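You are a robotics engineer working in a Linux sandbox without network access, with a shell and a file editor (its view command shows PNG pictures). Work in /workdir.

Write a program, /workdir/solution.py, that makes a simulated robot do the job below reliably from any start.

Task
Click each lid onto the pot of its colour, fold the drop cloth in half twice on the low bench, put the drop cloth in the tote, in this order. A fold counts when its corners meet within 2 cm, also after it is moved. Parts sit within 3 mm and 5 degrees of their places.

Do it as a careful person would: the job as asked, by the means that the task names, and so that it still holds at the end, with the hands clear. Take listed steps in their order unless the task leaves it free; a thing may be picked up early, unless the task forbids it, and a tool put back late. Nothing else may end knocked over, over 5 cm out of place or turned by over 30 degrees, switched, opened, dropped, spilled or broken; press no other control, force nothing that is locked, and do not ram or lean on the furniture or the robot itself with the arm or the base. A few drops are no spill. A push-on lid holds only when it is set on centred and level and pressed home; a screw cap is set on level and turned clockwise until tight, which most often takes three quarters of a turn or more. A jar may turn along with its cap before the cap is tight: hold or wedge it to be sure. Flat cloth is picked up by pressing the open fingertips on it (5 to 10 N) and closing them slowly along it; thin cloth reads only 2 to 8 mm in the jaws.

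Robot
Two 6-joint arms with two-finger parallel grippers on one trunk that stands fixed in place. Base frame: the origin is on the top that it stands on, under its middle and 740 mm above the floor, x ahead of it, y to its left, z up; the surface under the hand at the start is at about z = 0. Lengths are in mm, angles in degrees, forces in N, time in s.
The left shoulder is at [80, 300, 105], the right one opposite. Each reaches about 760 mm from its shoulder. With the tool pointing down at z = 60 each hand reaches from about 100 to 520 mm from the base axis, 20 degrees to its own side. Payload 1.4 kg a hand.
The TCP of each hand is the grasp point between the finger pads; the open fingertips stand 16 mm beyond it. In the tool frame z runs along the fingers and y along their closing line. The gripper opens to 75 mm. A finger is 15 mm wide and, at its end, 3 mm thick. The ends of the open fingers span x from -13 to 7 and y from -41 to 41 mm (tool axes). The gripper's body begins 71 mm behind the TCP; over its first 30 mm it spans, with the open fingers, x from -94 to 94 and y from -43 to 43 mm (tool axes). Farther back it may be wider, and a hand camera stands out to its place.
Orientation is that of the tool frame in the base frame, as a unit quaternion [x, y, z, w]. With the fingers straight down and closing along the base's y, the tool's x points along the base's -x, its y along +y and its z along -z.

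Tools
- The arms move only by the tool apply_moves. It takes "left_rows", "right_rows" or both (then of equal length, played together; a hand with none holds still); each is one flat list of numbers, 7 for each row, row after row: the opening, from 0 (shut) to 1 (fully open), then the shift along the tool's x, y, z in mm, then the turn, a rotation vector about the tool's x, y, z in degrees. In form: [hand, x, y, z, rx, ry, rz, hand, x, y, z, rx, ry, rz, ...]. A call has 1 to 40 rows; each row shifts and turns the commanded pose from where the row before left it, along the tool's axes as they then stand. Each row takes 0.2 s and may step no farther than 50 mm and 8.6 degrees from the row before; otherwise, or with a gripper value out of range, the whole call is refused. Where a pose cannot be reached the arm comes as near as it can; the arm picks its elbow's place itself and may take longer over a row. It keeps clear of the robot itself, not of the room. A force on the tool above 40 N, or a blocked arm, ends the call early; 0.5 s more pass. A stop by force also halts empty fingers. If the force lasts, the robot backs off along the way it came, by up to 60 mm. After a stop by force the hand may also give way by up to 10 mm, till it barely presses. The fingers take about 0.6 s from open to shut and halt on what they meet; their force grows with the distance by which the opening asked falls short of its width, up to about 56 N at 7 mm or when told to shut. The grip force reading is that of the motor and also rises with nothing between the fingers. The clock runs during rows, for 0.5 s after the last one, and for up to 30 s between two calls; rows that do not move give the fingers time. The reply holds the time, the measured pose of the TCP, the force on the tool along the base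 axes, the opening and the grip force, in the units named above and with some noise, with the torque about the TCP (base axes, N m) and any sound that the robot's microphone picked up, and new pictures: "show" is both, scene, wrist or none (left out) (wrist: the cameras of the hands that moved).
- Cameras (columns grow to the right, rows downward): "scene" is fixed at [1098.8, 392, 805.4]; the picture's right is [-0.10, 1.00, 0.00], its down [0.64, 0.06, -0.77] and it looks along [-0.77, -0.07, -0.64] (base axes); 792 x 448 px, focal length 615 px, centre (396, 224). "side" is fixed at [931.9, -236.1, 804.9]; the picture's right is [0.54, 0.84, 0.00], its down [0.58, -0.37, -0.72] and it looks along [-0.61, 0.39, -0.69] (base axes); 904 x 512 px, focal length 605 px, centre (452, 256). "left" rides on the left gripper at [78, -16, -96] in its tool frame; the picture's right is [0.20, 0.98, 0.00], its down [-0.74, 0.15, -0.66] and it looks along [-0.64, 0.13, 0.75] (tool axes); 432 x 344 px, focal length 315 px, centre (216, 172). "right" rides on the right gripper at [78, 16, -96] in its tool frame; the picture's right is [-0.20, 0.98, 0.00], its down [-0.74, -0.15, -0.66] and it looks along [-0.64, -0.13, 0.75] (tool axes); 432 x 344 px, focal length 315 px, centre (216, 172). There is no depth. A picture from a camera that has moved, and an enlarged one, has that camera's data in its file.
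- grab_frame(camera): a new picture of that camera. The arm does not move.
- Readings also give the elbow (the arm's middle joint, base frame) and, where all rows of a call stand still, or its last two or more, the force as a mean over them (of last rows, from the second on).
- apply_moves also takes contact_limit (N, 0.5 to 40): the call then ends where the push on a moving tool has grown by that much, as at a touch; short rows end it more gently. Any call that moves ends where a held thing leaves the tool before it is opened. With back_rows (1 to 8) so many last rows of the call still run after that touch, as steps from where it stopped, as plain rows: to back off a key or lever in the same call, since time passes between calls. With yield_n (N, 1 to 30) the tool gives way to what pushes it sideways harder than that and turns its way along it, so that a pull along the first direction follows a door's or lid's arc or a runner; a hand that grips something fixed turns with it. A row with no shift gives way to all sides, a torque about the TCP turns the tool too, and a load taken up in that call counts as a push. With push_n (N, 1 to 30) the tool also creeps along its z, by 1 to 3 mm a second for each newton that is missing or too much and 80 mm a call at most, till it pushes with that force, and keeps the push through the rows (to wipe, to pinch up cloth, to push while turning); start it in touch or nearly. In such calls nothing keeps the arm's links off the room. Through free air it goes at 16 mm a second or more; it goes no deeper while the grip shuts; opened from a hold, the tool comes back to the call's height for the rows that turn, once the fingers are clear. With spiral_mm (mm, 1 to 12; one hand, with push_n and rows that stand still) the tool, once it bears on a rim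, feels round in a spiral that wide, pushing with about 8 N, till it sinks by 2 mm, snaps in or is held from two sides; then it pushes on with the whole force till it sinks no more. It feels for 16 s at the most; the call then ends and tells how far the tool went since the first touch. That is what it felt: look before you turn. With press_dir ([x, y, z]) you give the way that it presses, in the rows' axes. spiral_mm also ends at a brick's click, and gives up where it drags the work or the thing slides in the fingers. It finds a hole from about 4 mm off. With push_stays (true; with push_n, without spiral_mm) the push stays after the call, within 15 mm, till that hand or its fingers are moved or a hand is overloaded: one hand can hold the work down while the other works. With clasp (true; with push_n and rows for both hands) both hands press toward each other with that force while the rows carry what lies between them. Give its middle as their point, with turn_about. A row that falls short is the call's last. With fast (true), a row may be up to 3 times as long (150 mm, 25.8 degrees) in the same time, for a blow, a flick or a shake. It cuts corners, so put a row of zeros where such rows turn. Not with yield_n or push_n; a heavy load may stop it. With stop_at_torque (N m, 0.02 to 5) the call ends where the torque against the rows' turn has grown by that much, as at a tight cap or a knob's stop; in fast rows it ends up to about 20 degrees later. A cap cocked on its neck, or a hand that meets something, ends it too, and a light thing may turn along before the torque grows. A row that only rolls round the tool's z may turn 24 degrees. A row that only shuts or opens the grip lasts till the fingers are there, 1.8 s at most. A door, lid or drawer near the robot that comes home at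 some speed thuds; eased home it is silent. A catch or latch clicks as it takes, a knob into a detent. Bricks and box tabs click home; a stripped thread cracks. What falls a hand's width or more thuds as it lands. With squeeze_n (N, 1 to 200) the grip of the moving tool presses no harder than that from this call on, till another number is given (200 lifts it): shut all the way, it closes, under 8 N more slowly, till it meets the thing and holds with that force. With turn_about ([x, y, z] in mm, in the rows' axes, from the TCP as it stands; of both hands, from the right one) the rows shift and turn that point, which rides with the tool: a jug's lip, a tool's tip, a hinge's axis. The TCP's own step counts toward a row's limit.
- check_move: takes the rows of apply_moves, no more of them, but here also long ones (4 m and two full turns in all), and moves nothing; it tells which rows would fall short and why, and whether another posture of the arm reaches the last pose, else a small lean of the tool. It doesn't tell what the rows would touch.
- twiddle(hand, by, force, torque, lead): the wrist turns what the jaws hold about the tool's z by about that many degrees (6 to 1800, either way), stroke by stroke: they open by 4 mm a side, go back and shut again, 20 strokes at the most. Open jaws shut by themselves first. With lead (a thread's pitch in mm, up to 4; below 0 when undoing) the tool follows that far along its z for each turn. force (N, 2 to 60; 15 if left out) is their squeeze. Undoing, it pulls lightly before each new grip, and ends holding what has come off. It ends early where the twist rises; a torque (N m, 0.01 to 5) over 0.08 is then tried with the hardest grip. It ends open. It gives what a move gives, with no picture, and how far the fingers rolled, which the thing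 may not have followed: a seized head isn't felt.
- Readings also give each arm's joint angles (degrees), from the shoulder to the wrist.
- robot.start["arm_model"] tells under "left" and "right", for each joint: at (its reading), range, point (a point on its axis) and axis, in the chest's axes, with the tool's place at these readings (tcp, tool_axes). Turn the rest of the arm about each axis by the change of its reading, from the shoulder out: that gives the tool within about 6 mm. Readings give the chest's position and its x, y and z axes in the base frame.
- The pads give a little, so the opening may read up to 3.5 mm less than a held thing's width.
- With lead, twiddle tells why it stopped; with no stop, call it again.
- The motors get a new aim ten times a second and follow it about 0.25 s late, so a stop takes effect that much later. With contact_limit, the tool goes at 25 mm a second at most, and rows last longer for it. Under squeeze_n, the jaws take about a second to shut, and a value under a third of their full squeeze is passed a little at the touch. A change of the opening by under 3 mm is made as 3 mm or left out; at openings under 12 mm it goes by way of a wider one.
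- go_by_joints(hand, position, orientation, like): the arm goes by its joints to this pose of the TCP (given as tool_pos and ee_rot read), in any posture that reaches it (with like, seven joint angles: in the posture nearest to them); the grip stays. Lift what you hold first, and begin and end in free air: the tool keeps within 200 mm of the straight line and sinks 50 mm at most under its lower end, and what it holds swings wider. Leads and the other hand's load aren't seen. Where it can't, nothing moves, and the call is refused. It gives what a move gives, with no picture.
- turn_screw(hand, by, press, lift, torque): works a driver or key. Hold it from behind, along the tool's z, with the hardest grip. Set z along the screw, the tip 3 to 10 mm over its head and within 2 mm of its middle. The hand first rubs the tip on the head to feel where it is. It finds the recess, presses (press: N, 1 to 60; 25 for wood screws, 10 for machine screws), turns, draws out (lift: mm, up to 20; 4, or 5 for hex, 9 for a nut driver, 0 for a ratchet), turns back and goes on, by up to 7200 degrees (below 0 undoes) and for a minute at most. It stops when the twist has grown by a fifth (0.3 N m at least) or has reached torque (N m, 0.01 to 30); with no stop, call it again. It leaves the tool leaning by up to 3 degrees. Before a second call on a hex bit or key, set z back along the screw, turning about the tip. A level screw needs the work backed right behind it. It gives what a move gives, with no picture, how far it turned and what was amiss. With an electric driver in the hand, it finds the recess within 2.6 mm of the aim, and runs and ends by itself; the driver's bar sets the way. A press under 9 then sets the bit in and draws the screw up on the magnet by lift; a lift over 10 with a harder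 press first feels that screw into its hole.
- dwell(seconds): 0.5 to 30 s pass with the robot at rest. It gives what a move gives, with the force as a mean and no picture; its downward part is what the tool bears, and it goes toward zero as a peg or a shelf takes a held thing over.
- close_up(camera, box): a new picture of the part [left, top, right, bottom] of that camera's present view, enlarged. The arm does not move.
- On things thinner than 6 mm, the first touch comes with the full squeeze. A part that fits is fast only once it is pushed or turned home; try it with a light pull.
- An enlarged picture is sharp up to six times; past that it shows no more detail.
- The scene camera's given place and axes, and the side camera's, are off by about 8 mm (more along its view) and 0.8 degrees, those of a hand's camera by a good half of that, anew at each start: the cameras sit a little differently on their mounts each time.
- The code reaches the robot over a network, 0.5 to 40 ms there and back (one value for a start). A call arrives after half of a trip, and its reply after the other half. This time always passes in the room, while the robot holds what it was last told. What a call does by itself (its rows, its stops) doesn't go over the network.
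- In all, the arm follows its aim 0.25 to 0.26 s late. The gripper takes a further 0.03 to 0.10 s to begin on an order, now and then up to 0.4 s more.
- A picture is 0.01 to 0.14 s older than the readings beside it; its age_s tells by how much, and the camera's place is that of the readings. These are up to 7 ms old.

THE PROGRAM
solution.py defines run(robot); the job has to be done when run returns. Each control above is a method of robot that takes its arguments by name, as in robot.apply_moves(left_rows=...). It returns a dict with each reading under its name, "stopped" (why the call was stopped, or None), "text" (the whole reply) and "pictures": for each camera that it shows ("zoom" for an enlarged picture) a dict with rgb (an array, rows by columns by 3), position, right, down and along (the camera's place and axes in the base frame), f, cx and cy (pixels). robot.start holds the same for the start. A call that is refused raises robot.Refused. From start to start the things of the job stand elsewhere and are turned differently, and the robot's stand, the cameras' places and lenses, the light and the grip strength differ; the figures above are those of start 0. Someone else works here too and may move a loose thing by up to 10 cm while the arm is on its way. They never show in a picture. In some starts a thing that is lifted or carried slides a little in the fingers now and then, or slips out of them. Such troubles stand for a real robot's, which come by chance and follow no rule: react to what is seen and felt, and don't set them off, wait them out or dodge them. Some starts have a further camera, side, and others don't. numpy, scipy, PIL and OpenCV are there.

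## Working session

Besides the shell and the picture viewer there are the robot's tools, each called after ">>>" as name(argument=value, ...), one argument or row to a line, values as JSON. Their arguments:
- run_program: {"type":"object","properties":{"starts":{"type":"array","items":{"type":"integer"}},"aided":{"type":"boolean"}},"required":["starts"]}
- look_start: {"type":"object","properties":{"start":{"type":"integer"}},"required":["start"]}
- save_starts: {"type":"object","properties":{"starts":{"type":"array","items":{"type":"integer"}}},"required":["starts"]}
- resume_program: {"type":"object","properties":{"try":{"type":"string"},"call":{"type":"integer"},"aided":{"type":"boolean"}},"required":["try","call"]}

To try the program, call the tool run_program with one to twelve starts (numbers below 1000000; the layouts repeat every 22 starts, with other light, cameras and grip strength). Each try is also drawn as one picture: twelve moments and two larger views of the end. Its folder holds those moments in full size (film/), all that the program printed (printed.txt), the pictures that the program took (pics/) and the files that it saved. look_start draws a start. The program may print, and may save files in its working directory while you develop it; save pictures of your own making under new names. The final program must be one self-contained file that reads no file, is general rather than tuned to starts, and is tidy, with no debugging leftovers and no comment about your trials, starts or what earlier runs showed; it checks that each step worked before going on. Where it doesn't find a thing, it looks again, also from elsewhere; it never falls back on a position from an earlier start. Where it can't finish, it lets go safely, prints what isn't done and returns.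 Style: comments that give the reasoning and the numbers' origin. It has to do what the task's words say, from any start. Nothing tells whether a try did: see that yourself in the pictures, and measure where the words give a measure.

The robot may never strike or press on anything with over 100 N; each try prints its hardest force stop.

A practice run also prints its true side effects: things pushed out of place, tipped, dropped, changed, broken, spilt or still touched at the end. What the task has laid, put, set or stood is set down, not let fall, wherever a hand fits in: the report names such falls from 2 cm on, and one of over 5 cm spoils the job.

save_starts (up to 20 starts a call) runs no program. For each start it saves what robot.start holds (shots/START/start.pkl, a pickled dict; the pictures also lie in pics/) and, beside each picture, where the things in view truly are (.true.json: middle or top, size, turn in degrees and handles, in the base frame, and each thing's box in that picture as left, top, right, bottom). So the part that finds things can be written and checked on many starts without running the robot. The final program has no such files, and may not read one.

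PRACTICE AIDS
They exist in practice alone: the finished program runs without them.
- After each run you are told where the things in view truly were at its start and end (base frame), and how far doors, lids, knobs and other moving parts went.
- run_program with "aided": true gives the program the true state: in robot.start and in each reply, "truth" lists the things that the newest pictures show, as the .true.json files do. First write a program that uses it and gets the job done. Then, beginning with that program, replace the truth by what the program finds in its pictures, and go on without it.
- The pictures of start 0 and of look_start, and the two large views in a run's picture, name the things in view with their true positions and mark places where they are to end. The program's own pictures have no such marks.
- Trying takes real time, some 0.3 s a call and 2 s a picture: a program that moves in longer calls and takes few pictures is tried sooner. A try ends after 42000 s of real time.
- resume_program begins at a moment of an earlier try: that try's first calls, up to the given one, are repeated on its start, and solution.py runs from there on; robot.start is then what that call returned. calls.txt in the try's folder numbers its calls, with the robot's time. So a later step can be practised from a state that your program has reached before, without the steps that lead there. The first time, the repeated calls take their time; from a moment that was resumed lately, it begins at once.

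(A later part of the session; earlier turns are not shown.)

View /workdir/view/a.png

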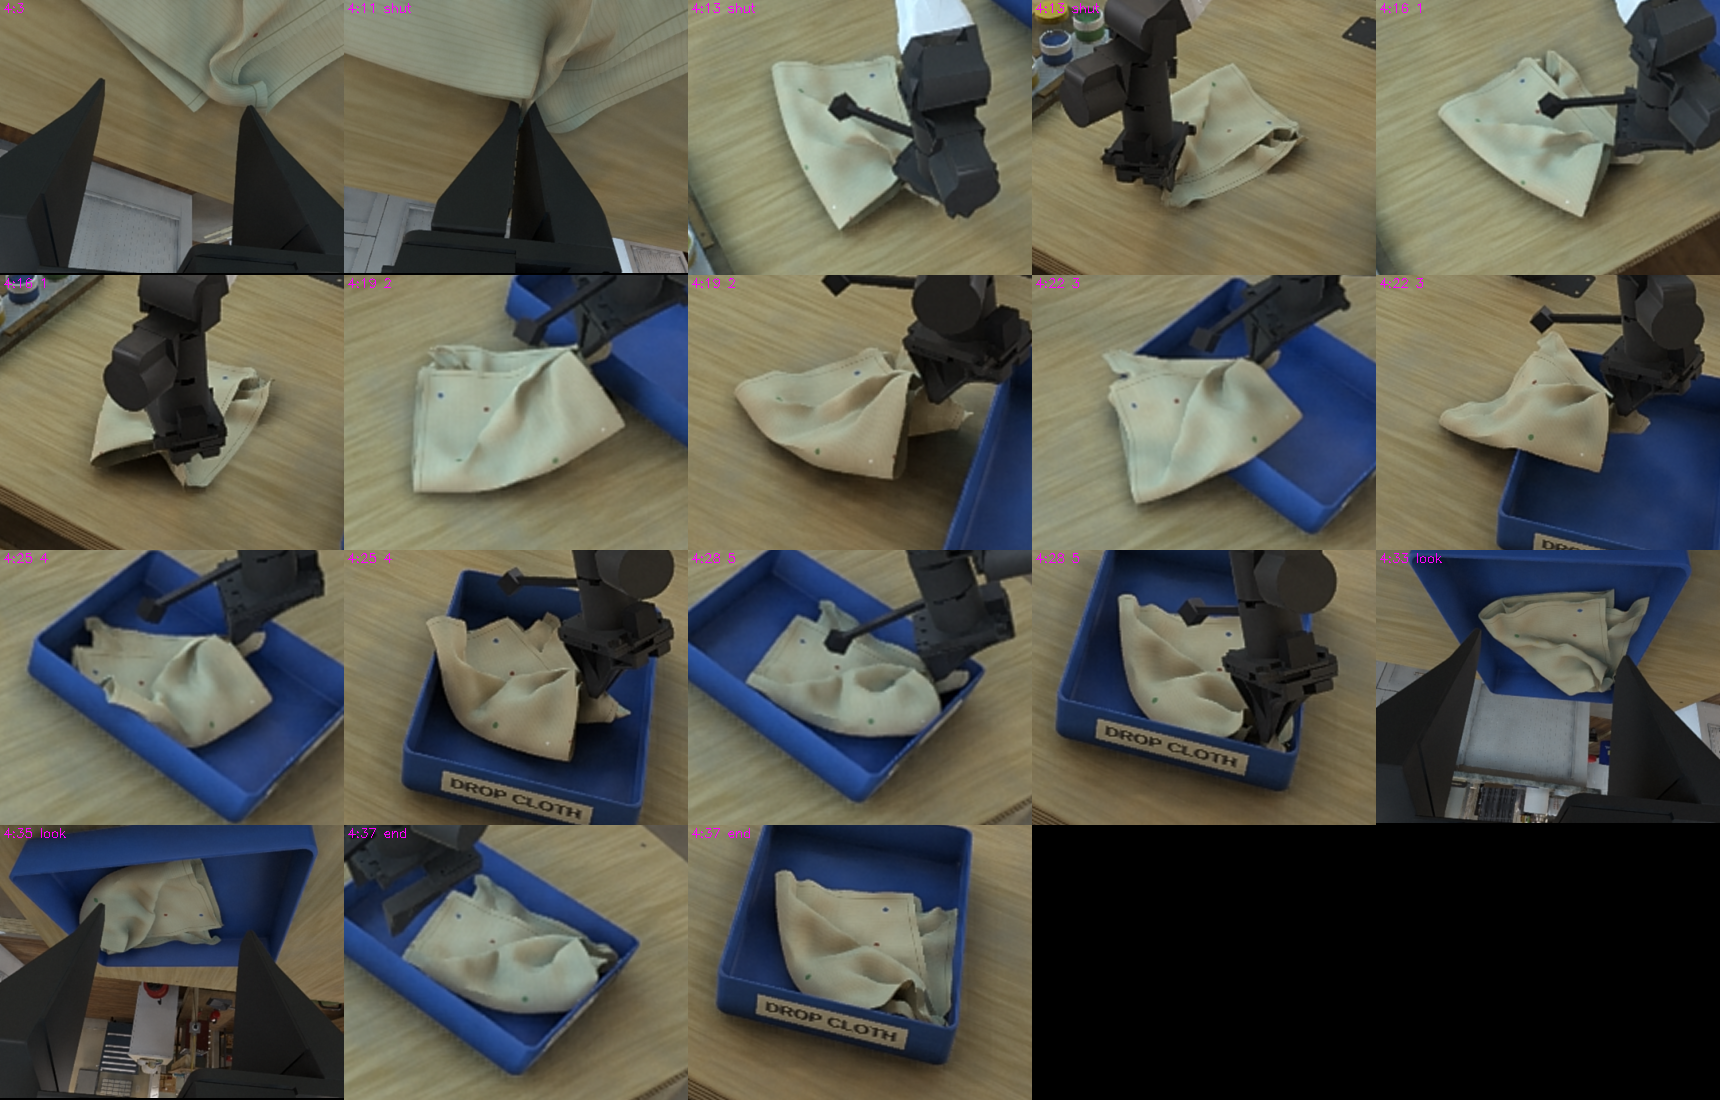

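```bash
cd /workdir; ls; wc -l src/*.py exp/*.py; cat src/a_core.py
```

```text
bak
build.py
dev
exp
mk.sh
pics
runs
shots
solution.py
src
start0
sub.py
truth.py
view
   312 src/a_core.py
   271 src/b_motion.py
   382 src/c_sight.py
   383 src/d_survey.py
   248 src/e_lids.py
   208 src/f_hands.py
   216 src/g_chart.py
   472 src/h_spread.py
   307 src/i_fold.py
    30 exp/_x.py
     5 exp/c0.py
     8 exp/c1.py
    16 exp/e1.py
    19 exp/e2.py
     4 exp/e3.py
    25 exp/e4.py
    45 exp/lab_flip.py
    46 exp/lab_pinch.py
    19 exp/lab_stow.py
    27 exp/lab_sweep.py
  1570 exp/sol020.py
    10 exp/util.py
  4623 total
import itertools
from contextlib import suppress
from functools import cached_property

import cv2
import numpy as np
from scipy.ndimage import binary_fill_holes, map_coordinates
from scipy.spatial.transform import Rotation

# ----------------------------------------------------------------------------
# Geometry (mm and radians; base frame, the bench top is z = 0)
# ----------------------------------------------------------------------------

DEG = np.pi / 180
UP = np.array([0.0, 0.0, 1.0])
DOWN = np.diag([-1.0, 1.0, -1.0])  # tool axes: fingers down, closing along y


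class Trouble(Exception):
    """A step has not worked; the text says why."""


def unit(v):
    v = np.asarray(v, float)
    return v / np.maximum(np.linalg.norm(v, axis=-1, keepdims=True), 1e-9)


def norm(v):
    return np.linalg.norm(v, axis=-1)


def turn(axis, angle):
    """Rotation matrices about coordinate axis 0, 1 or 2."""
    angle = np.asarray(angle, float)
    i, j = (axis + 1) % 3, (axis + 2) % 3
    m = np.zeros(angle.shape + (3, 3))
    m[..., axis, axis] = 1
    m[..., i, i] = m[..., j, j] = np.cos(angle)
    m[..., j, i] = np.sin(angle)
    m[..., i, j] = -np.sin(angle)
    return m


def from_rotvec(v):
    return Rotation.from_rotvec(v).as_matrix()


def to_rotvec(m):
    return Rotation.from_matrix(m).as_rotvec()


def heading(v):
    v = np.asarray(v, float)
    return np.arctan2(v[..., 1], v[..., 0])


def along(angle):
    """Level unit vectors with these headings."""
    angle = np.asarray(angle, float)
    return np.stack([np.cos(angle), np.sin(angle), 0 * angle], -1)


def wrap(angle):
    return (angle + np.pi) % (2 * np.pi) - np.pi


def at_height(p, z):
    p = np.asarray(p, float)
    return np.stack([p[..., 0], p[..., 1], z + 0 * p[..., 0]], -1)


def tool_axes(yaw, lean=0.0, swing=0.0):
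    """The hand turned by yaw about the vertical, its tips leant ahead about the
    closing line and swung sideways."""
    return turn(2, yaw) @ turn(1, -np.asarray(lean, float)) @ turn(0, swing) @ DOWN


def grid(*axes):
    return [a.ravel() for a in np.meshgrid(*axes, indexing="ij")]


def box_corners(centre, half):
    signs = np.array(list(itertools.product((-1, 1), repeat=3)))
    return np.asarray(centre, float) + signs * half


class Unknown:
    """Numbers for the pictures to settle: what is expected, and how far off they may be."""

    def __init__(self, give, expected=0.0):
        self.give = np.array(give, float)
        self.expected = np.zeros(len(give)) + expected
        self.value = self.expected.copy()


class View:
    """A picture with its pinhole camera; axes has the rows right, down, along."""

    def __init__(self, picture):
        self.rgb = picture["rgb"]
        self.size = np.array(self.rgb.shape[1::-1])
        self.f = picture["f"]
        self.centre = np.array([picture["cx"], picture["cy"]]) - 0.5
        u, _, v = np.linalg.svd([picture["right"], picture["down"], picture["along"]])
        self.told = np.array(picture["position"], float), u @ v
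        self.place, self.axes = self.told

    def pixel(self, points):
        q = (np.asarray(points, float) - self.place) @ self.axes.T
        return self.centre + self.f * q[..., :2] / np.maximum(q[..., 2:], 1.0)

    def ray(self, pixels):
        xy = (np.asarray(pixels, float) - self.centre) / self.f
        return unit(np.concatenate([xy, np.ones_like(xy[..., :1])], -1) @ self.axes)

    def on_level(self, pixels, z):
        d = self.ray(pixels)
        return self.place + d * ((z - self.place[2]) / np.minimum(d[..., 2], -1e-3))[..., None]

    def shows(self, points, border=2):
        u = self.pixel(points)
        return np.all((u > border) & (u < self.size - 1 - border), -1)

    def sample(self, image, points):
        """The image's values at these places in the room, 0 outside the picture."""
        u = self.pixel(points)
        return map_coordinates(image, [u[..., 1], u[..., 0]], order=1)

    def mm_per_pixel(self, point):
        return norm(point - self.place) / self.f


# ----------------------------------------------------------------------------
# One arm: kinematics, the error of its readings, its bulk
# ----------------------------------------------------------------------------

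# Link sizes from robot.start["arm_model"]. The six angles are base yaw, shoulder,
# elbow, wrist pitch, wrist swing and roll, all 0 with the upper arm upright and
# the fingers down.
SHOULDER_OUT, UPPER_ARM, FOREARM, WRIST_DROP = 20.0, 264.0, np.array([245.0, 0, 60]), 74.0
WRIST_TO_TCP = np.array([44.0, 0, 166.3])
TIP = np.array([3.0, 0, 16])  # middle of the fingers' ends, tool axes
JAW = 75.0
# Joint springs in N mm per radian, from motor torque over lag when pressing.
STIFFNESS = np.array([80.0, 80, 80, 10, 10, 10]) * 1000
BACKLASH = 0.25 * DEG  # of the base joint, behind its encoder
USUAL_POSTURE = np.array([0, 22, -10, -12, 0, 0]) * DEG


class Arm:
    def __init__(self, name, reply):
        self.name = name
        self.side = 1 if name == "left" else -1
        yaw = sorted([148 * self.side, -173 * self.side])
        # The elbow is kept 19 degrees short of straight, where the arm is singular.
        self.low = np.array([yaw[0], -88, -57, -178, -88, -118]) * DEG
        self.high = np.array([yaw[1], 118, 85, -2, 88, 118]) * DEG
        # Found by the survey: joint offsets (6), their slopes over the angle (6), the shift (3)
        # and turn (3) of the camera on its mount, and the TCP's error in the usual posture (3).
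        # That error is small however large the offsets are, so they shift the base against it.
        self.errors = Unknown(np.repeat([3 * DEG, 0.7 * DEG, 5, 0.5 * DEG, 5], [6, 6, 3, 3, 3]))
        self.lever = np.zeros((3, 6))
        self.lever = self.jacobian(USUAL_POSTURE, self.forward(USUAL_POSTURE)[0])
        self.blur = 6.0  # how far the fingers may be from where its camera expects them
        self.local = np.zeros(6)  # what the latest close look adds to the error model
        self.slack = 0.0
        self.read(reply)
        self.aim = self.reading.copy()  # what the motors are told
        self.lead = np.zeros(6)  # the part of the aim that only overcomes friction
        self.grip = min(self.opening / JAW, 1.0)
        self.wish = DOWN  # the tool's axes while it carries cloth, as far as the joints allow
        self.hold = None  # how it holds the cloth
        self.dropped = self.base  # where it last let go of the cloth

    @property
    def drift(self):
        return self.errors.value[18:] - self.lever @ self.errors.value[:6]

    @property
    def base(self):
        return self.drift + [60, 300 * self.side, 105]

    def read(self, reply):
        place = reply[self.name + "_tool_pos"] + self.drift
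        axes = Rotation.from_quat(reply[self.name + "_ee_rot"]).as_matrix()
        self.reading = self.inverse(place, axes, clip=True)
        self.opening = reply[self.name + "_opening"]
        self.squeeze = reply[self.name + "_gripper_force"]

    def chain(self, q):
        """Points on the six joints and the TCP, the joints' axes, and the tool's axes."""
        q = np.asarray(q, float)
        r1 = turn(2, q[..., 0])
        r2 = r1 @ turn(1, q[..., 1])
        r3 = r2 @ turn(1, q[..., 2])
        r4 = r3 @ turn(1, q[..., 3])
        r5 = r4 @ turn(0, q[..., 4])
        tool = r5 @ turn(2, q[..., 5]) @ DOWN
        base = self.base
        shoulder = base + SHOULDER_OUT * r1[..., 0]
        elbow = shoulder + UPPER_ARM * r2[..., 2]
        pitch = elbow + r3 @ FOREARM
        wrist = pitch - WRIST_DROP * r4[..., 2]
        points = [base + 0 * wrist, shoulder, elbow, pitch, wrist, wrist,
                  wrist + tool @ WRIST_TO_TCP]
        axes = [r1[..., 2], r1[..., 1], r1[..., 1], r1[..., 1], r4[..., 0], r5[..., 2]]
        return np.stack(points, -2), np.stack(axes, -2), tool

    def forward(self, q):
        points, _, tool = self.chain(q)
        return points[..., 6, :], tool

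    def inverse(self, place, tool, clip=False):
        """Joint angles, elbow up, for TCP poses; NaN where the arm is too short."""
        wrist = place - tool @ WRIST_TO_TCP - self.base
        yaw = heading(wrist)
        m = turn(2, -yaw) @ tool @ DOWN
        pitch = np.arctan2(m[..., 0, 2], m[..., 2, 2])
        out = norm(wrist[..., :2]) - SHOULDER_OUT + WRIST_DROP * np.sin(pitch)
        up = wrist[..., 2] + WRIST_DROP * np.cos(pitch)
        fore = norm(FOREARM)
        cos = (out ** 2 + up ** 2 - UPPER_ARM ** 2 - fore ** 2) / (2 * UPPER_ARM * fore)
        bend = np.arccos(np.clip(cos, -1, 1))
        if not clip:
            bend = np.where(np.abs(cos) > 1, np.nan, bend)
        shoulder = np.arctan2(out, up) - np.arctan2(fore * np.sin(bend),
                                                    UPPER_ARM + fore * np.cos(bend))
        elbow = bend - np.arctan2(FOREARM[0], FOREARM[2])
        return np.stack([yaw, shoulder, elbow, pitch - shoulder - elbow,
                         np.arcsin(np.clip(-m[..., 1, 2], -1, 1)),
                         np.arctan2(m[..., 1, 0], m[..., 1, 1])], -1)

    def for_tip(self, tip, tool):
        return self.inverse(tip - tool @ TIP, tool)

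    def true_angles(self, reading):
        offset, slope = self.errors.value[:12].reshape(2, 6)
        return reading + offset + slope * (reading - USUAL_POSTURE)

    def read_angles(self, q):
        offset, slope = self.errors.value[:12].reshape(2, 6)
        return (q - self.local - offset + slope * USUAL_POSTURE) / (1 + slope)

    @property
    def q(self):
        """Where the links truly are."""
        return self.true_angles(self.reading) + self.local - [self.slack, 0, 0, 0, 0, 0]

    @property
    def pose(self):
        return self.forward(self.q)

    @property
    def tip(self):
        place, tool = self.pose
        return place + tool @ TIP

    def ends(self, margin):
        """The lowest and the highest true angles that leave the joints this margin."""
        return self.true_angles(self.low + margin), self.true_angles(self.high - margin)

    def room_in_joints(self, q):
        """The least angle to a joint's end; negative where q is out of reach."""
        reading = self.read_angles(q)
        room = np.minimum(reading - self.low, self.high - reading).min(-1)
        return np.where(np.isnan(room), -1.0, room)

    def friction(self, q):
        """How far each joint trails a slow aim. Measured by moving to and fro: the
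        shoulder's share grows with the arm's reach, as its load does."""
        reach = norm((self.chain(q)[0][..., 3, :] - self.base)[..., :2])
        trail = np.zeros(np.shape(q)) + [0.2, 0, 0.8, 0.8, 0.9, 0.8]
        trail[..., 1] = np.clip(reach / 500 + 0.3, 0.5, 1.4)
        return trail * DEG

    def jacobian(self, q, point):
        points, axes, _ = self.chain(q)
        return np.cross(axes, point - points[:6]).T

    def hand_bulk(self, opening):
        """Spheres (x, y, z, radius; tool axes) that fill fingers, body and camera."""
        spheres = [(78, -16 * self.side, -100, 17), (40, -8 * self.side, -110, 10),
                   (-44, 0, -105, 34), (-44, 0, -150, 34)]
        for sign in (-1, 1):
            # A finger is a wedge: (z, its two edges in x, its thickness).
            for z, back, front, thick in ((14.5, 0, 5, 3), (6, -6, 5, 5), (-4, -13, 4, 7),
                                          (-18, -23, 2, 11), (-35, -36, -2, 18),
                                          (-55, -62, -8, 26)):
                for x in (back, front):
                    spheres.append((x, sign * (opening + thick) / 2, z, thick / 2))
            spheres += [(x, sign * y, -80, 13) for x in (-80, -45, -10)
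                        for y in (20, max(40, opening / 2 + 22))]
        return np.array(spheres, float)

    def bulk(self, q, opening=None):
        """Centres and radii of spheres that fill the arm; the links' come first."""
        points, axes, tool = self.chain(q)
        shoulder, elbow, pitch, wrist = (points[..., i, :] for i in (1, 2, 3, 4))
        links = [shoulder + (elbow - shoulder) * t for t in (0, 0.25, 0.5, 0.75, 1)]
        links += [elbow + (pitch - elbow) * t for t in (0.25, 0.5, 0.75, 1)]
        links += [wrist, wrist + 50 * axes[..., 4, :]]
        hand = self.hand_bulk(self.grip * JAW if opening is None else opening)
        placed = points[..., 6:, :] + hand[:, :3] @ np.swapaxes(tool, -1, -2)
        radii = np.r_[50, 40, 40, 42, 52, 45, 42, 42, 48, 36, 36, hand[:, 3]]
        return np.concatenate([np.stack(links, -2), placed], -2), radii


LINK_SPHERES = 11
# The spheres of Arm.bulk in convex groups: links, the hand's body, then the two fingers.
ARM_PARTS = [np.r_[0:5], np.r_[4:9], np.r_[8:11], np.r_[9:11, 13:15, 27:33, 45:51],
             np.r_[11:13], np.r_[15:27], np.r_[33:45]]
```

```bash
cd /workdir; cat src/b_motion.py src/f_hands.py
```

```text
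# ----------------------------------------------------------------------------
# Moving the arms
# ----------------------------------------------------------------------------

ROW_SHIFT, ROW_TURN = 49.0, 8.4 * DEG  # just under what apply_moves allows


def joint_line(q0, q1):
    steps = int(np.abs(q1 - q0).max() / (1.5 * DEG)) + 2
    return np.linspace(q0, q1, steps)


def pose_line(pose0, pose1, steps=None):
    """Places and tool axes on the straight way between two poses."""
    (p0, r0), (p1, r1) = pose0, pose1
    rotvec = to_rotvec(r0.T @ r1)
    steps = steps or int(max(norm(p1 - p0) / 5, norm(rotvec) / (1.5 * DEG))) + 2
    t = np.linspace(0, 1, steps)[:, None]
    return p0 + (p1 - p0) * t, r0 @ from_rotvec(rotvec * t)


def box_distance(points, centre, yaw, half):
    local = np.abs((points - centre) @ turn(2, yaw)) - half
    return norm(np.maximum(local, 0)) + np.minimum(local.max(-1), 0)


def post_distance(points, centre, radius, top):
    """Distance to an upright cylinder that stands on the bench."""
    out = norm(points[..., :2] - centre[:2]) - radius
    up = points[..., 2] - top
    return np.hypot(np.maximum(out, 0), np.maximum(up, 0)) + np.minimum(np.maximum(out, up), 0)


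class Mover:
    """Plays paths of true joint angles, and knows what the arms may run into."""

    def __init__(self, robot):
        self.robot = robot
        self.reply = robot.start
        self.left, self.right = Arm("left", robot.start), Arm("right", robot.start)
        self.arms = (self.left, self.right)
        self.things = []  # each has a method distance(points)
        self.sounds = ""
        self.stop = None  # why the last move was cut short

    def other(self, arm):
        return self.right if arm is self.left else self.left

    # -- clearance ------------------------------------------------------------

    def clearance(self, arm, q, opening=None, ignore=(), touch=0.0):
        """The arm's least gap to the things, the bench and the robot's fixed parts. The
        fingertips' gap to the bench counts as wider by touch."""
        q = np.nan_to_num(q)
        centres, radii = arm.bulk(q, opening)
        gap = centres[..., 2] + touch * (radii < 6)
        for thing in self.things:
            if thing not in ignore:
                gap = np.minimum(gap, thing.distance(centres))
        # The trunk is a post on a foot. A higher bench with bottles stands behind it. The
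        # radii include the 25 mm or so by which check_move keeps off the robot's own parts.
        origin = np.zeros(3)
        gap = np.minimum(gap, post_distance(centres, origin, 85, 115))
        gap = np.minimum(gap, post_distance(centres, origin, 50, 1500))
        gap = np.minimum(gap, centres[..., 0] + 140)
        gap = np.minimum(gap, post_distance(centres, self.other(arm).base, 75, 170))
        own = post_distance(centres[..., LINK_SPHERES:, :], arm.base, 78, 170)
        upper = norm(centres[..., LINK_SPHERES:, None, :] - centres[..., None, 1:4, :])
        own = np.minimum(own, upper.min(-1) - 62)
        # The two spheres at the shoulder never leave the arm's own foot.
        return np.minimum((gap - radii)[..., 2:].min(-1), (own - radii[LINK_SPHERES:]).min(-1))

    def gap_between(self, arm, q, q_other=None):
        """The least gap between this arm at q and the other one."""
        other = self.other(arm)
        a, ra = arm.bulk(np.nan_to_num(q))
        b, rb = other.bulk(other.q if q_other is None else np.nan_to_num(q_other))
        keep = (ra > 8) | (ra < 2)  # the fingers' middles add nothing here
        d = norm(a[..., keep, None, :] - b[..., None, keep, :]) - ra[keep, None] - rb[keep]
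        return d.min((-1, -2)) - 30  # the robot refuses to bring its arms nearer

    def is_free(self, arm, q, gap=15.0, **options):
        q = np.asarray(q)
        free = np.atleast_1d(arm.room_in_joints(q) > 2.5 * DEG)
        q = np.atleast_2d(q)
        if free.any():
            free[free] = self.clearance(arm, q[free], **options) > gap
        if free.any():
            free[free] = self.gap_between(arm, q[free]) > 15
        return free

    # -- playing rows ---------------------------------------------------------

    def send(self, aims, grips=None, **options):
        """Takes each arm's aims, one a row. False if the robot stopped on the way."""
        count = len(next(iter(aims.values())))
        poses = {arm: arm.forward(np.vstack([arm.aim, aims[arm]])) for arm in aims}
        rows = {arm: [] for arm in aims}
        stride = 3 if options.get("fast") else 1
        for k in range(count):
            steps = {arm: (p[k + 1] - p[k], to_rotvec(r[k].T @ r[k + 1]))
                     for arm, (p, r) in poses.items()}
            parts = int(max(max(norm(shift) / ROW_SHIFT, norm(rotvec) / ROW_TURN)
                            for shift, rotvec in steps.values()) / stride) + 1
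            for arm, (shift, rotvec) in steps.items():
                if grips and arm in grips:
                    arm.grip = float(np.clip(grips[arm][k], 0, 1))
                for i in range(parts):
                    axes = poses[arm][1][k] @ from_rotvec(rotvec * i / parts)
                    rows[arm].append([arm.grip, *(shift @ axes / parts), *(rotvec / parts / DEG)])
        for first in range(0, len(next(iter(rows.values()))), 40):
            try:
                self.take(self.robot.apply_moves(**options, **{
                    arm.name + "_rows": np.round(rows[arm][first:first + 40], 4).ravel().tolist()
                    for arm in rows}))
                short = "out of reach" in self.reply["text"]
                self.stop = self.reply["stopped"] or ("out of reach" if short else None)
            except self.robot.Refused as refusal:
                self.stop = str(refusal)
                note('refused', refusal)
            if self.stop:
                for arm in aims:
                    self.reset_aim(arm)
                return False
        for arm in aims:
            arm.aim = np.array(aims[arm][-1])
        return True

    def reset_aim(self, arm):
        """After a stop the robot's own aim is unknown. Going to where the hand is sets it."""
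        try:
            self.take(self.robot.go_by_joints(
                hand=arm.name, position=self.reply[arm.name + "_tool_pos"],
                orientation=self.reply[arm.name + "_ee_rot"]))
        except self.robot.Refused:
            pass
        arm.aim, arm.lead = arm.reading.copy(), np.zeros(6)

    def take(self, reply):
        self.reply = reply
        self.sounds += " ".join(line for line in reply["text"].split("\n") if "heard" in line)
        for arm in self.arms:
            arm.read(reply)

    def follow(self, paths, speed=180.0, rest=0, ease=(2, 3)):
        """Plays paths of true joint angles (of equal length) together, at this speed of
        the TCP in mm/s, easing in and out over so many rows. Each joint's aim leads by its
        friction."""
        cost = 0
        for arm, path in paths.items():
            if arm.room_in_joints(path).min() < min(arm.room_in_joints(arm.q), 0) - 0.5 * DEG:
                raise Trouble(f"the {arm.name} arm cannot reach")
            place, tool = arm.forward(path)
            angle = norm(to_rotvec(np.swapaxes(tool[:-1], 1, 2) @ tool[1:]))
            angle = np.maximum(angle, np.abs(np.diff(path, axis=0)).max(1) / 1.5)
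            cost = np.maximum(cost, np.maximum(norm(np.diff(place, axis=0)) / (0.2 * speed),
                                               angle / (DEG * np.clip(speed / 25, 3, 7.5))))
        cost = np.r_[0, np.cumsum(cost + 1e-9)]
        rows = np.arange(1, int(cost[-1] + sum(ease) / 2) + 1)
        pace = np.minimum(1, np.minimum(rows / ease[0], rows[::-1] / ease[1]))
        marks = np.cumsum(pace) / pace.sum() * cost[-1]
        aims = {}
        for arm, path in paths.items():
            wanted = arm.read_angles(np.stack([np.interp(marks, cost, j) for j in path.T], 1))
            trail = arm.friction(wanted)
            trail[:, 0] += BACKLASH
            now = arm.reading - [arm.slack, 0, 0, 0, 0, 0]
            # What friction does not explain of the present lag is sag; it holds nearby.
            sag = np.clip(arm.aim - arm.reading - arm.lead, -1.5 * DEG, 1.5 * DEG)
            leads = []
            for step, most in zip(np.diff(np.vstack([now, wanted]), axis=0), trail):
                # The lead builds up over the first half degree of a joint's travel.
                arm.lead = np.clip(arm.lead + 4 * step, -most, most)
                arm.slack = np.clip(arm.slack + 4 * step[0], -BACKLASH, BACKLASH)
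                leads.append(arm.lead)
            fade = np.exp(-norm(wanted - now) / (40 * DEG))[:, None]
            aims[arm] = np.clip(wanted + leads + sag * fade, arm.low, arm.high)
            aims[arm] = np.vstack([aims[arm]] + [aims[arm][-1]] * rest)
        return self.send(aims)

    def wait(self, arm, rows=2):
        return self.send({arm: [arm.aim] * rows})

    def set_jaws(self, openings, rows=1):
        """Brings the jaws of these arms to these widths in so many rows."""
        grips = {arm: np.linspace(arm.grip, width / JAW, rows + 1)[1:]
                 for arm, width in openings.items()}
        return self.send({arm: [arm.aim] * rows for arm in openings}, grips)

    def straight(self, arm, place, tool=None, speed=120.0, rest=0):
        pose = arm.pose
        line = pose_line(pose, (place, pose[1] if tool is None else tool))
        return self.follow({arm: arm.inverse(*line)}, speed, rest)

    def nudge(self, arm, shift):
        """A small, exact shift of the fingertips by the three big joints. A joint that turns
        back must first wind its spring through the friction; that is done in parts, so that
        it does not overshoot."""
        step = np.linalg.solve(arm.jacobian(arm.q, arm.tip)[:, :3], shift)
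        step[np.abs(step) < 0.04 * DEG] = 0
        way, most = np.sign(step), arm.friction(arm.q)[:3] + [BACKLASH, 0, 0]
        wound = way * arm.lead[:3] / most
        lead = np.where(way == 0, arm.lead[:3], way * most * np.clip(wound + 0.25, 0.25, 1))
        start, before = arm.aim, arm.reading
        aim = start + np.r_[0.9 * step + lead - arm.lead[:3], 0, 0, 0]
        played = self.send({arm: [start + (aim - start) * t for t in (0.5, 0.85, 1, 1)]})
        moved = (arm.reading - before)[:3]
        slack = np.clip(arm.slack + moved[0], -BACKLASH, BACKLASH)
        moved[0] -= slack - arm.slack
        arm.slack = slack
        arm.lead[:3] = np.where(way * moved > 0.05 * DEG, way * most,
                                np.clip(lead + 0.9 * step, -most, most))
        return played

    def settle(self, arm, tip, tolerance=1.5, tries=4):
        for _ in range(tries):
            error = tip - arm.tip
            pushing = norm(self.reply[arm.name + "_force"]) > 12
            if norm(error) < tolerance or pushing or not self.nudge(arm, error):
                break

    def bear(self, arm, force, rest_aim, rows=3):
        """Winds the joints' springs so that the fingertips push with just this force. A
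        plain shift of the soft arm into the work would also drag it sideways."""
        aim = rest_aim + arm.jacobian(arm.q, arm.tip).T @ force / STIFFNESS
        return self.send({arm: np.linspace(arm.aim, aim, rows + 1)[1:]})

    # -- free travel ----------------------------------------------------------

    def route(self, arm, goal):
        """A clear path to the goal: the straight one in the joints, or over postures
        with the hand raised and drawn in."""
        start = arm.q

        def wide_enough(gaps, way):
            """25 mm, or near an end of the way as much as is there."""
            ends = np.minimum(gaps[0] + 0.1 * way, max(gaps[-1], 4) + 0.1 * (way[-1] - way))
            return np.all(gaps > np.minimum(25, ends - 4))

        def raised(q, shoulder, elbow):
            pitch = min(-8 * DEG, q[1:4].sum() - (shoulder + elbow) * DEG)
            return np.r_[q[0], shoulder * DEG, elbow * DEG, pitch, 0.5 * q[4], q[5]]

        def lifted(q, by):
            return q - np.array([0, by, by, -by / 2, 0, 0]) * DEG

        options = [[]]
        for by in (6, 12, 20):
            options += [[lifted((start + goal) / 2, by)], [lifted(start, by), lifted(goal, by)]]
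        for posture in ((0, -15), (-20, 0), (-35, 15)):
            high = [raised(start, *posture), raised(goal, *posture)]
            options += [high, [lifted(start, 8), *high, lifted(goal, 8)]]
        for vias in options:
            stops = [start, *(np.clip(via, *arm.ends(6 * DEG)) for via in vias), goal]
            path = np.vstack([joint_line(a, b) for a, b in zip(stops, stops[1:])])
            way = np.r_[0, np.cumsum(norm(np.diff(arm.forward(path)[0], axis=0)))]
            if (wide_enough(self.clearance(arm, path), way)
                    and wide_enough(self.gap_between(arm, path), way)):
                return path
        return None

    def travel(self, arm, goal, speed=240.0, rest=0):
        for _ in range(2):
            path = self.route(arm, goal)
            if path is None:
                raise Trouble(f"no clear way for the {arm.name} arm")
            if self.follow({arm: path}, speed, rest):
                return
        raise Trouble(f"the {arm.name} arm was stopped: {self.stop}")


# ----------------------------------------------------------------------------
# Handling cloth: where the fingertips go matters, the hand's attitude less
# ----------------------------------------------------------------------------

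def posture(arm, tip, wish, seed, rounds=4):
    """Joint angles near the seed that bring the fingertips there, with the tool's axes as
    near to the wish as the joints' ranges let them be."""
    q = seed.copy()
    low, high = arm.ends(9 * DEG)
    high[2] = 45 * DEG  # bent further, the elbow brings the hand too near the arm's foot
    for _ in range(rounds):
        points, axes, tool = arm.chain(q)
        at = points[6] + tool @ TIP
        excess = np.clip(q, low, high) - q
        # Weights in mm per radian: attitude, joint ends, size of the step.
        slopes = np.vstack([np.cross(axes, at - points[:6]).T, 8 * axes.T,
                            np.diag(40.0 * (excess != 0)), 6 * np.eye(6)])
        misfit = np.r_[tip - at, 8 * to_rotvec(wish @ tool.T), 40 * excess, np.zeros(6)]
        step = np.linalg.lstsq(slopes, misfit, rcond=None)[0]
        q += step / max(1, np.abs(step).max() / (4 * DEG))
    return q


def through(stops, count):
    """So many points on each leg of the way through these stops."""
    return np.vstack([np.linspace(a, b, count + 1)[1:] for a, b in zip(stops, stops[1:])])


def yaw_of(tool):
    """The yaw of tool_axes."""
    return heading(tool[..., 1]) - np.pi / 2


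def shortfall(value, wanted, least):
    """A cost that grows as a value falls below what is wanted; endless below the least."""
    return np.where(value < least, np.inf, np.maximum(wanted - value, 0))


class Layer:
    """Cloth that lies anywhere on the bench up to this height."""

    def __init__(self, height):
        self.height = height

    def distance(self, points):
        return points[..., 2] - self.height


class Drape:
    """Cloth that hangs from a hand."""

    def __init__(self, tip):
        self.tip = tip

    def distance(self, points):
        return post_distance(points, self.tip, 45, self.tip[2] - 20)


class Hands(LidFitter):
    # -- planning -------------------------------------------------------------

    def from_front(self, points):
        """How far these places lie from the bench's front edge, 230 mm beyond the board's middle."""
        return self.board_pose[0][0] + 230 - points[..., 0]

    def room(self, points):
        """How far these places lie from all that stands on the bench, and from its front edge."""
        # The board is 310 by 170 mm. What stands on it keeps 15 mm from its edge.
        middle, yaw = self.board_pose
        above, points = points[..., 2] > 25, at_height(points, 0)
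        gaps = [box_distance(points, middle, yaw, [155, 85, 999]) + 15 * above,
                self.from_front(points), points[..., 0] + 60, norm(points) - 60]
        gaps += [box_distance(points, at_height(arm.base, 0), 0, [45, 105, 999])
                 for arm in self.arms]
        gaps += [norm(points - at_height(lid.place, 0)) - Lid.RADIUS for lid in self.lids.values()]
        if self.tote:
            gaps.append(box_distance(points, self.tote.place, heading(self.tote.axes[:, 0]),
                                     np.r_[Tote.HALF, 999]))
        return np.min(gaps, 0)

    def room_for_fingers(self, places, tools, opening):
        return np.minimum(*(self.room(places + side * (opening / 2 + 4) * tools[..., 1])
                            for side in (-1, 1)))

    def strain_aloft(self, arm, tips):
        """The cost of holding the fingertips at these places (N, 3) in the air."""
        leans = np.arange(0, 121, 12)
        tools = tool_axes(heading(tips - arm.base)[:, None] + 0 * leans, leans * DEG)
        q = arm.for_tip(tips[:, None], tools)
        cost = shortfall(arm.room_in_joints(q) / DEG, 20, 8) / 2 + leans / 60
        q = q[np.arange(len(q)), cost.argmin(1)]
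        return (cost.min(1) + shortfall(self.clearance(arm, q, 0), 45, 15) / 10
                + shortfall(norm((tips - arm.base)[:, :2]), 270, 205) / 20)

    def strain_at_bench(self, arm, places, yaws, spread=30, both_ways=False, opening=50,
                        fence=None, alone=False):
        """For each place the cost and the tool axes of the easiest way to touch it, facing
        within so many degrees of its yaw (or, both ways, of the opposite one). A fence is the
        way from there to where the other hand will be."""
        places, yaws = np.atleast_2d(places), np.atleast_1d(yaws)
        single = len(places) == 1
        off, back, lean = grid(np.arange(-spread, spread + 1, 5 if single else 15),
                               np.arange(1 + both_ways), np.arange(-20, 41, 5 if single else 10))
        tools = tool_axes(yaws[:, None] + (off + 180 * back) * DEG, lean * DEG + 0 * yaws[:, None])
        q = np.array([arm.for_tip(places[:, None] + up * UP, tools) for up in (0, 45)])
        cost = shortfall(arm.room_in_joints(q).min(0) / DEG, 14, 4)
        cost += np.abs(lean - 8) / 8 + np.abs(off) / 5 + 4 * back
        cost += shortfall(self.room_for_fingers(places[:, None], tools, opening), 25, 10) / 3
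        if fence is not None:
            spheres, fence = arm.hand_bulk(opening), np.atleast_2d(fence)[:, None]
            bulge = ((unit(fence)[..., None, :] @ tools)[..., 0, :] @ (spheres[:, :3] - TIP).T
                     + spheres[:, 3]).max(-1)
            cost += shortfall(norm(fence) / 2 - bulge, 32, 20) / 2
        rows, best = np.arange(len(places))[:, None], np.argsort(cost)[:, :150 if single else 5]
        q, cost = q[:, rows, best], cost[rows, best]
        cost += shortfall(self.clearance(arm, q[0], opening, touch=30), 25, 4) / 3
        if single and not alone:
            cost += shortfall(self.gap_between(arm, q).min(0), 35, 8) / 3
        return cost.min(1), tools[rows[:, 0], best[rows[:, 0], cost.argmin(1)]]

    def plan_touch(self, arm, place, yaw, **options):
        cost, tools = self.strain_at_bench(arm, place, yaw, **options)
        if np.isinf(cost[0]):
            raise Trouble(f"the cloth lies out of the {arm.name} hand's reach")
        return tools[0]

    # -- moving ---------------------------------------------------------------

    def tip_path(self, arm, tips, wish=None):
        """A joint path along these fingertip places. The attitude goes over to a new wish,
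        and as the hand rises to fingers that point outward, which reach highest."""
        # The wrist cannot hold the hand up right in front of its own foot.
        out = (tips - arm.base) * [1, 1, 0]
        tips = tips + unit(out) * np.maximum(np.minimum(215, 120 + tips[:, 2] / 2) - norm(out), 0)[:, None]
        old, arm.wish = arm.wish, arm.wish if wish is None else wish
        lows = pose_line((UP, old), (UP, arm.wish), len(tips) + 1)[1][1:]
        highs = tool_axes(heading(tips - arm.base), 70 * DEG + 0 * tips[:, 2])
        share = np.clip((tips[:, 2:] - 130) / 380, 0, 1)
        path = [arm.q]
        for tip, axes in zip(tips, lows @ from_rotvec(to_rotvec(lows.swapaxes(1, 2) @ highs) * share)):
            path.append(posture(arm, tip, axes, path[-1]))
        place, tool = arm.forward(np.array(path[1:]))
        if norm(place + tool @ TIP - tips).max() > 15:
            raise Trouble(f"the {arm.name} arm cannot reach")

    def carry(self, ways, wishes=None, speed=150.0, rest=0, ease=(2, 3)):
        """Moves these arms' fingertips together through their stops."""
        paths = {arm: self.tip_path(arm, through([arm.tip, *stops], max(4, 48 // len(stops))),
                                    (wishes or {}).get(arm)) for arm, stops in ways.items()}
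        arm = next(iter(paths))
        note('carry', {a.name: ways[a][-1] for a in ways}, 'gap', self.gap_between(arm, paths[arm], paths.get(self.other(arm))).min(), 'clear', [int(self.clearance(a, paths[a], touch=60).min()) for a in paths])
        if not self.follow(paths, speed, rest, ease):
            raise Trouble(f"the cloth was not carried through: {self.stop}")

    def among(self, cloth, move):
        """Makes a free move that also keeps off the cloth."""
        things, self.things = self.things, self.things + cloth
        try:
            return move()
        finally:
            self.things = things

    def look_at(self, arm, target, yaw, cloth, distance=270):
        """A picture of a place from about that far, as steep as can be, facing about this way;
        None if the camera cannot get there."""
        off, lean, far = grid(np.arange(-90, 91, 15), np.arange(-25, 46, 10),
                              np.arange(220, 461, 40))
        tools, mount = tool_axes(yaw + off * DEG, lean * DEG), self.mounts[arm]
        sight = tools @ (mount.ray(mount.size * [0.5, 0.28]) @ mount.tool)
        q = arm.inverse(target - far[:, None] * sight - tools @ mount.mount[0], tools)
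        cost = np.abs(off) / 12 + np.abs(far - distance) / 30 + 12 * (1 + sight[:, 2])
        cost += shortfall(arm.room_in_joints(q) / DEG, 12, 4)

        def go():
            free = np.flatnonzero(self.is_free(arm, q, 20))
            for k in free[np.argsort(cost[free])][:8]:
                path = self.route(arm, q[k])
                if path is not None and self.follow({arm: path}, 260):
                    return self.hand_shot(arm)
            return None

        return self.among(cloth, go)

    def squeeze_on(self, arm, place, tool, force=7.0):
        """From just above: presses the open fingertips on the cloth and shuts them slowly."""
        self.straight(arm, place + 7 * UP - tool @ TIP, tool, speed=50, rest=1)
        self.settle(arm, place + 6 * UP, 3, 3)
        self.dip(arm, arm.tip[2] - place[2])
        rest = arm.aim
        self.bear(arm, -force * UP, rest)
        note('pressed', arm.tip - place, self.reply[arm.name + '_force'], 'level', np.arcsin(arm.pose[1][2, 1]) / DEG)
        # The press reads 14 N at most. More means that a finger stands on something.
        if self.reply[arm.name + "_force"][2] > 18:
            self.bear(arm, 0 * UP, rest, 2)
            return False
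        # Under squeeze_n the jaws shut slowly, and then keep squeezing as the cloth gives.
        # Rows that stand quite still would each wait for the fingers.
        stir = np.outer(np.arange(8) % 2, np.eye(6)[5]) * 0.3 * DEG
        if not self.send({arm: arm.aim + stir}, {arm: np.zeros(8)}, squeeze_n=50):
            self.bear(arm, -force * UP, rest)
            self.send({arm: [arm.aim] * 2}, squeeze_n=50)
        self.bear(arm, 0 * UP, rest, 2)
        arm.wish = tool
        note('shut', arm.tip - place, arm.opening, arm.squeeze)
        return arm.opening >= 0.6  # empty jaws read 0, a single layer about 1.5 mm
```

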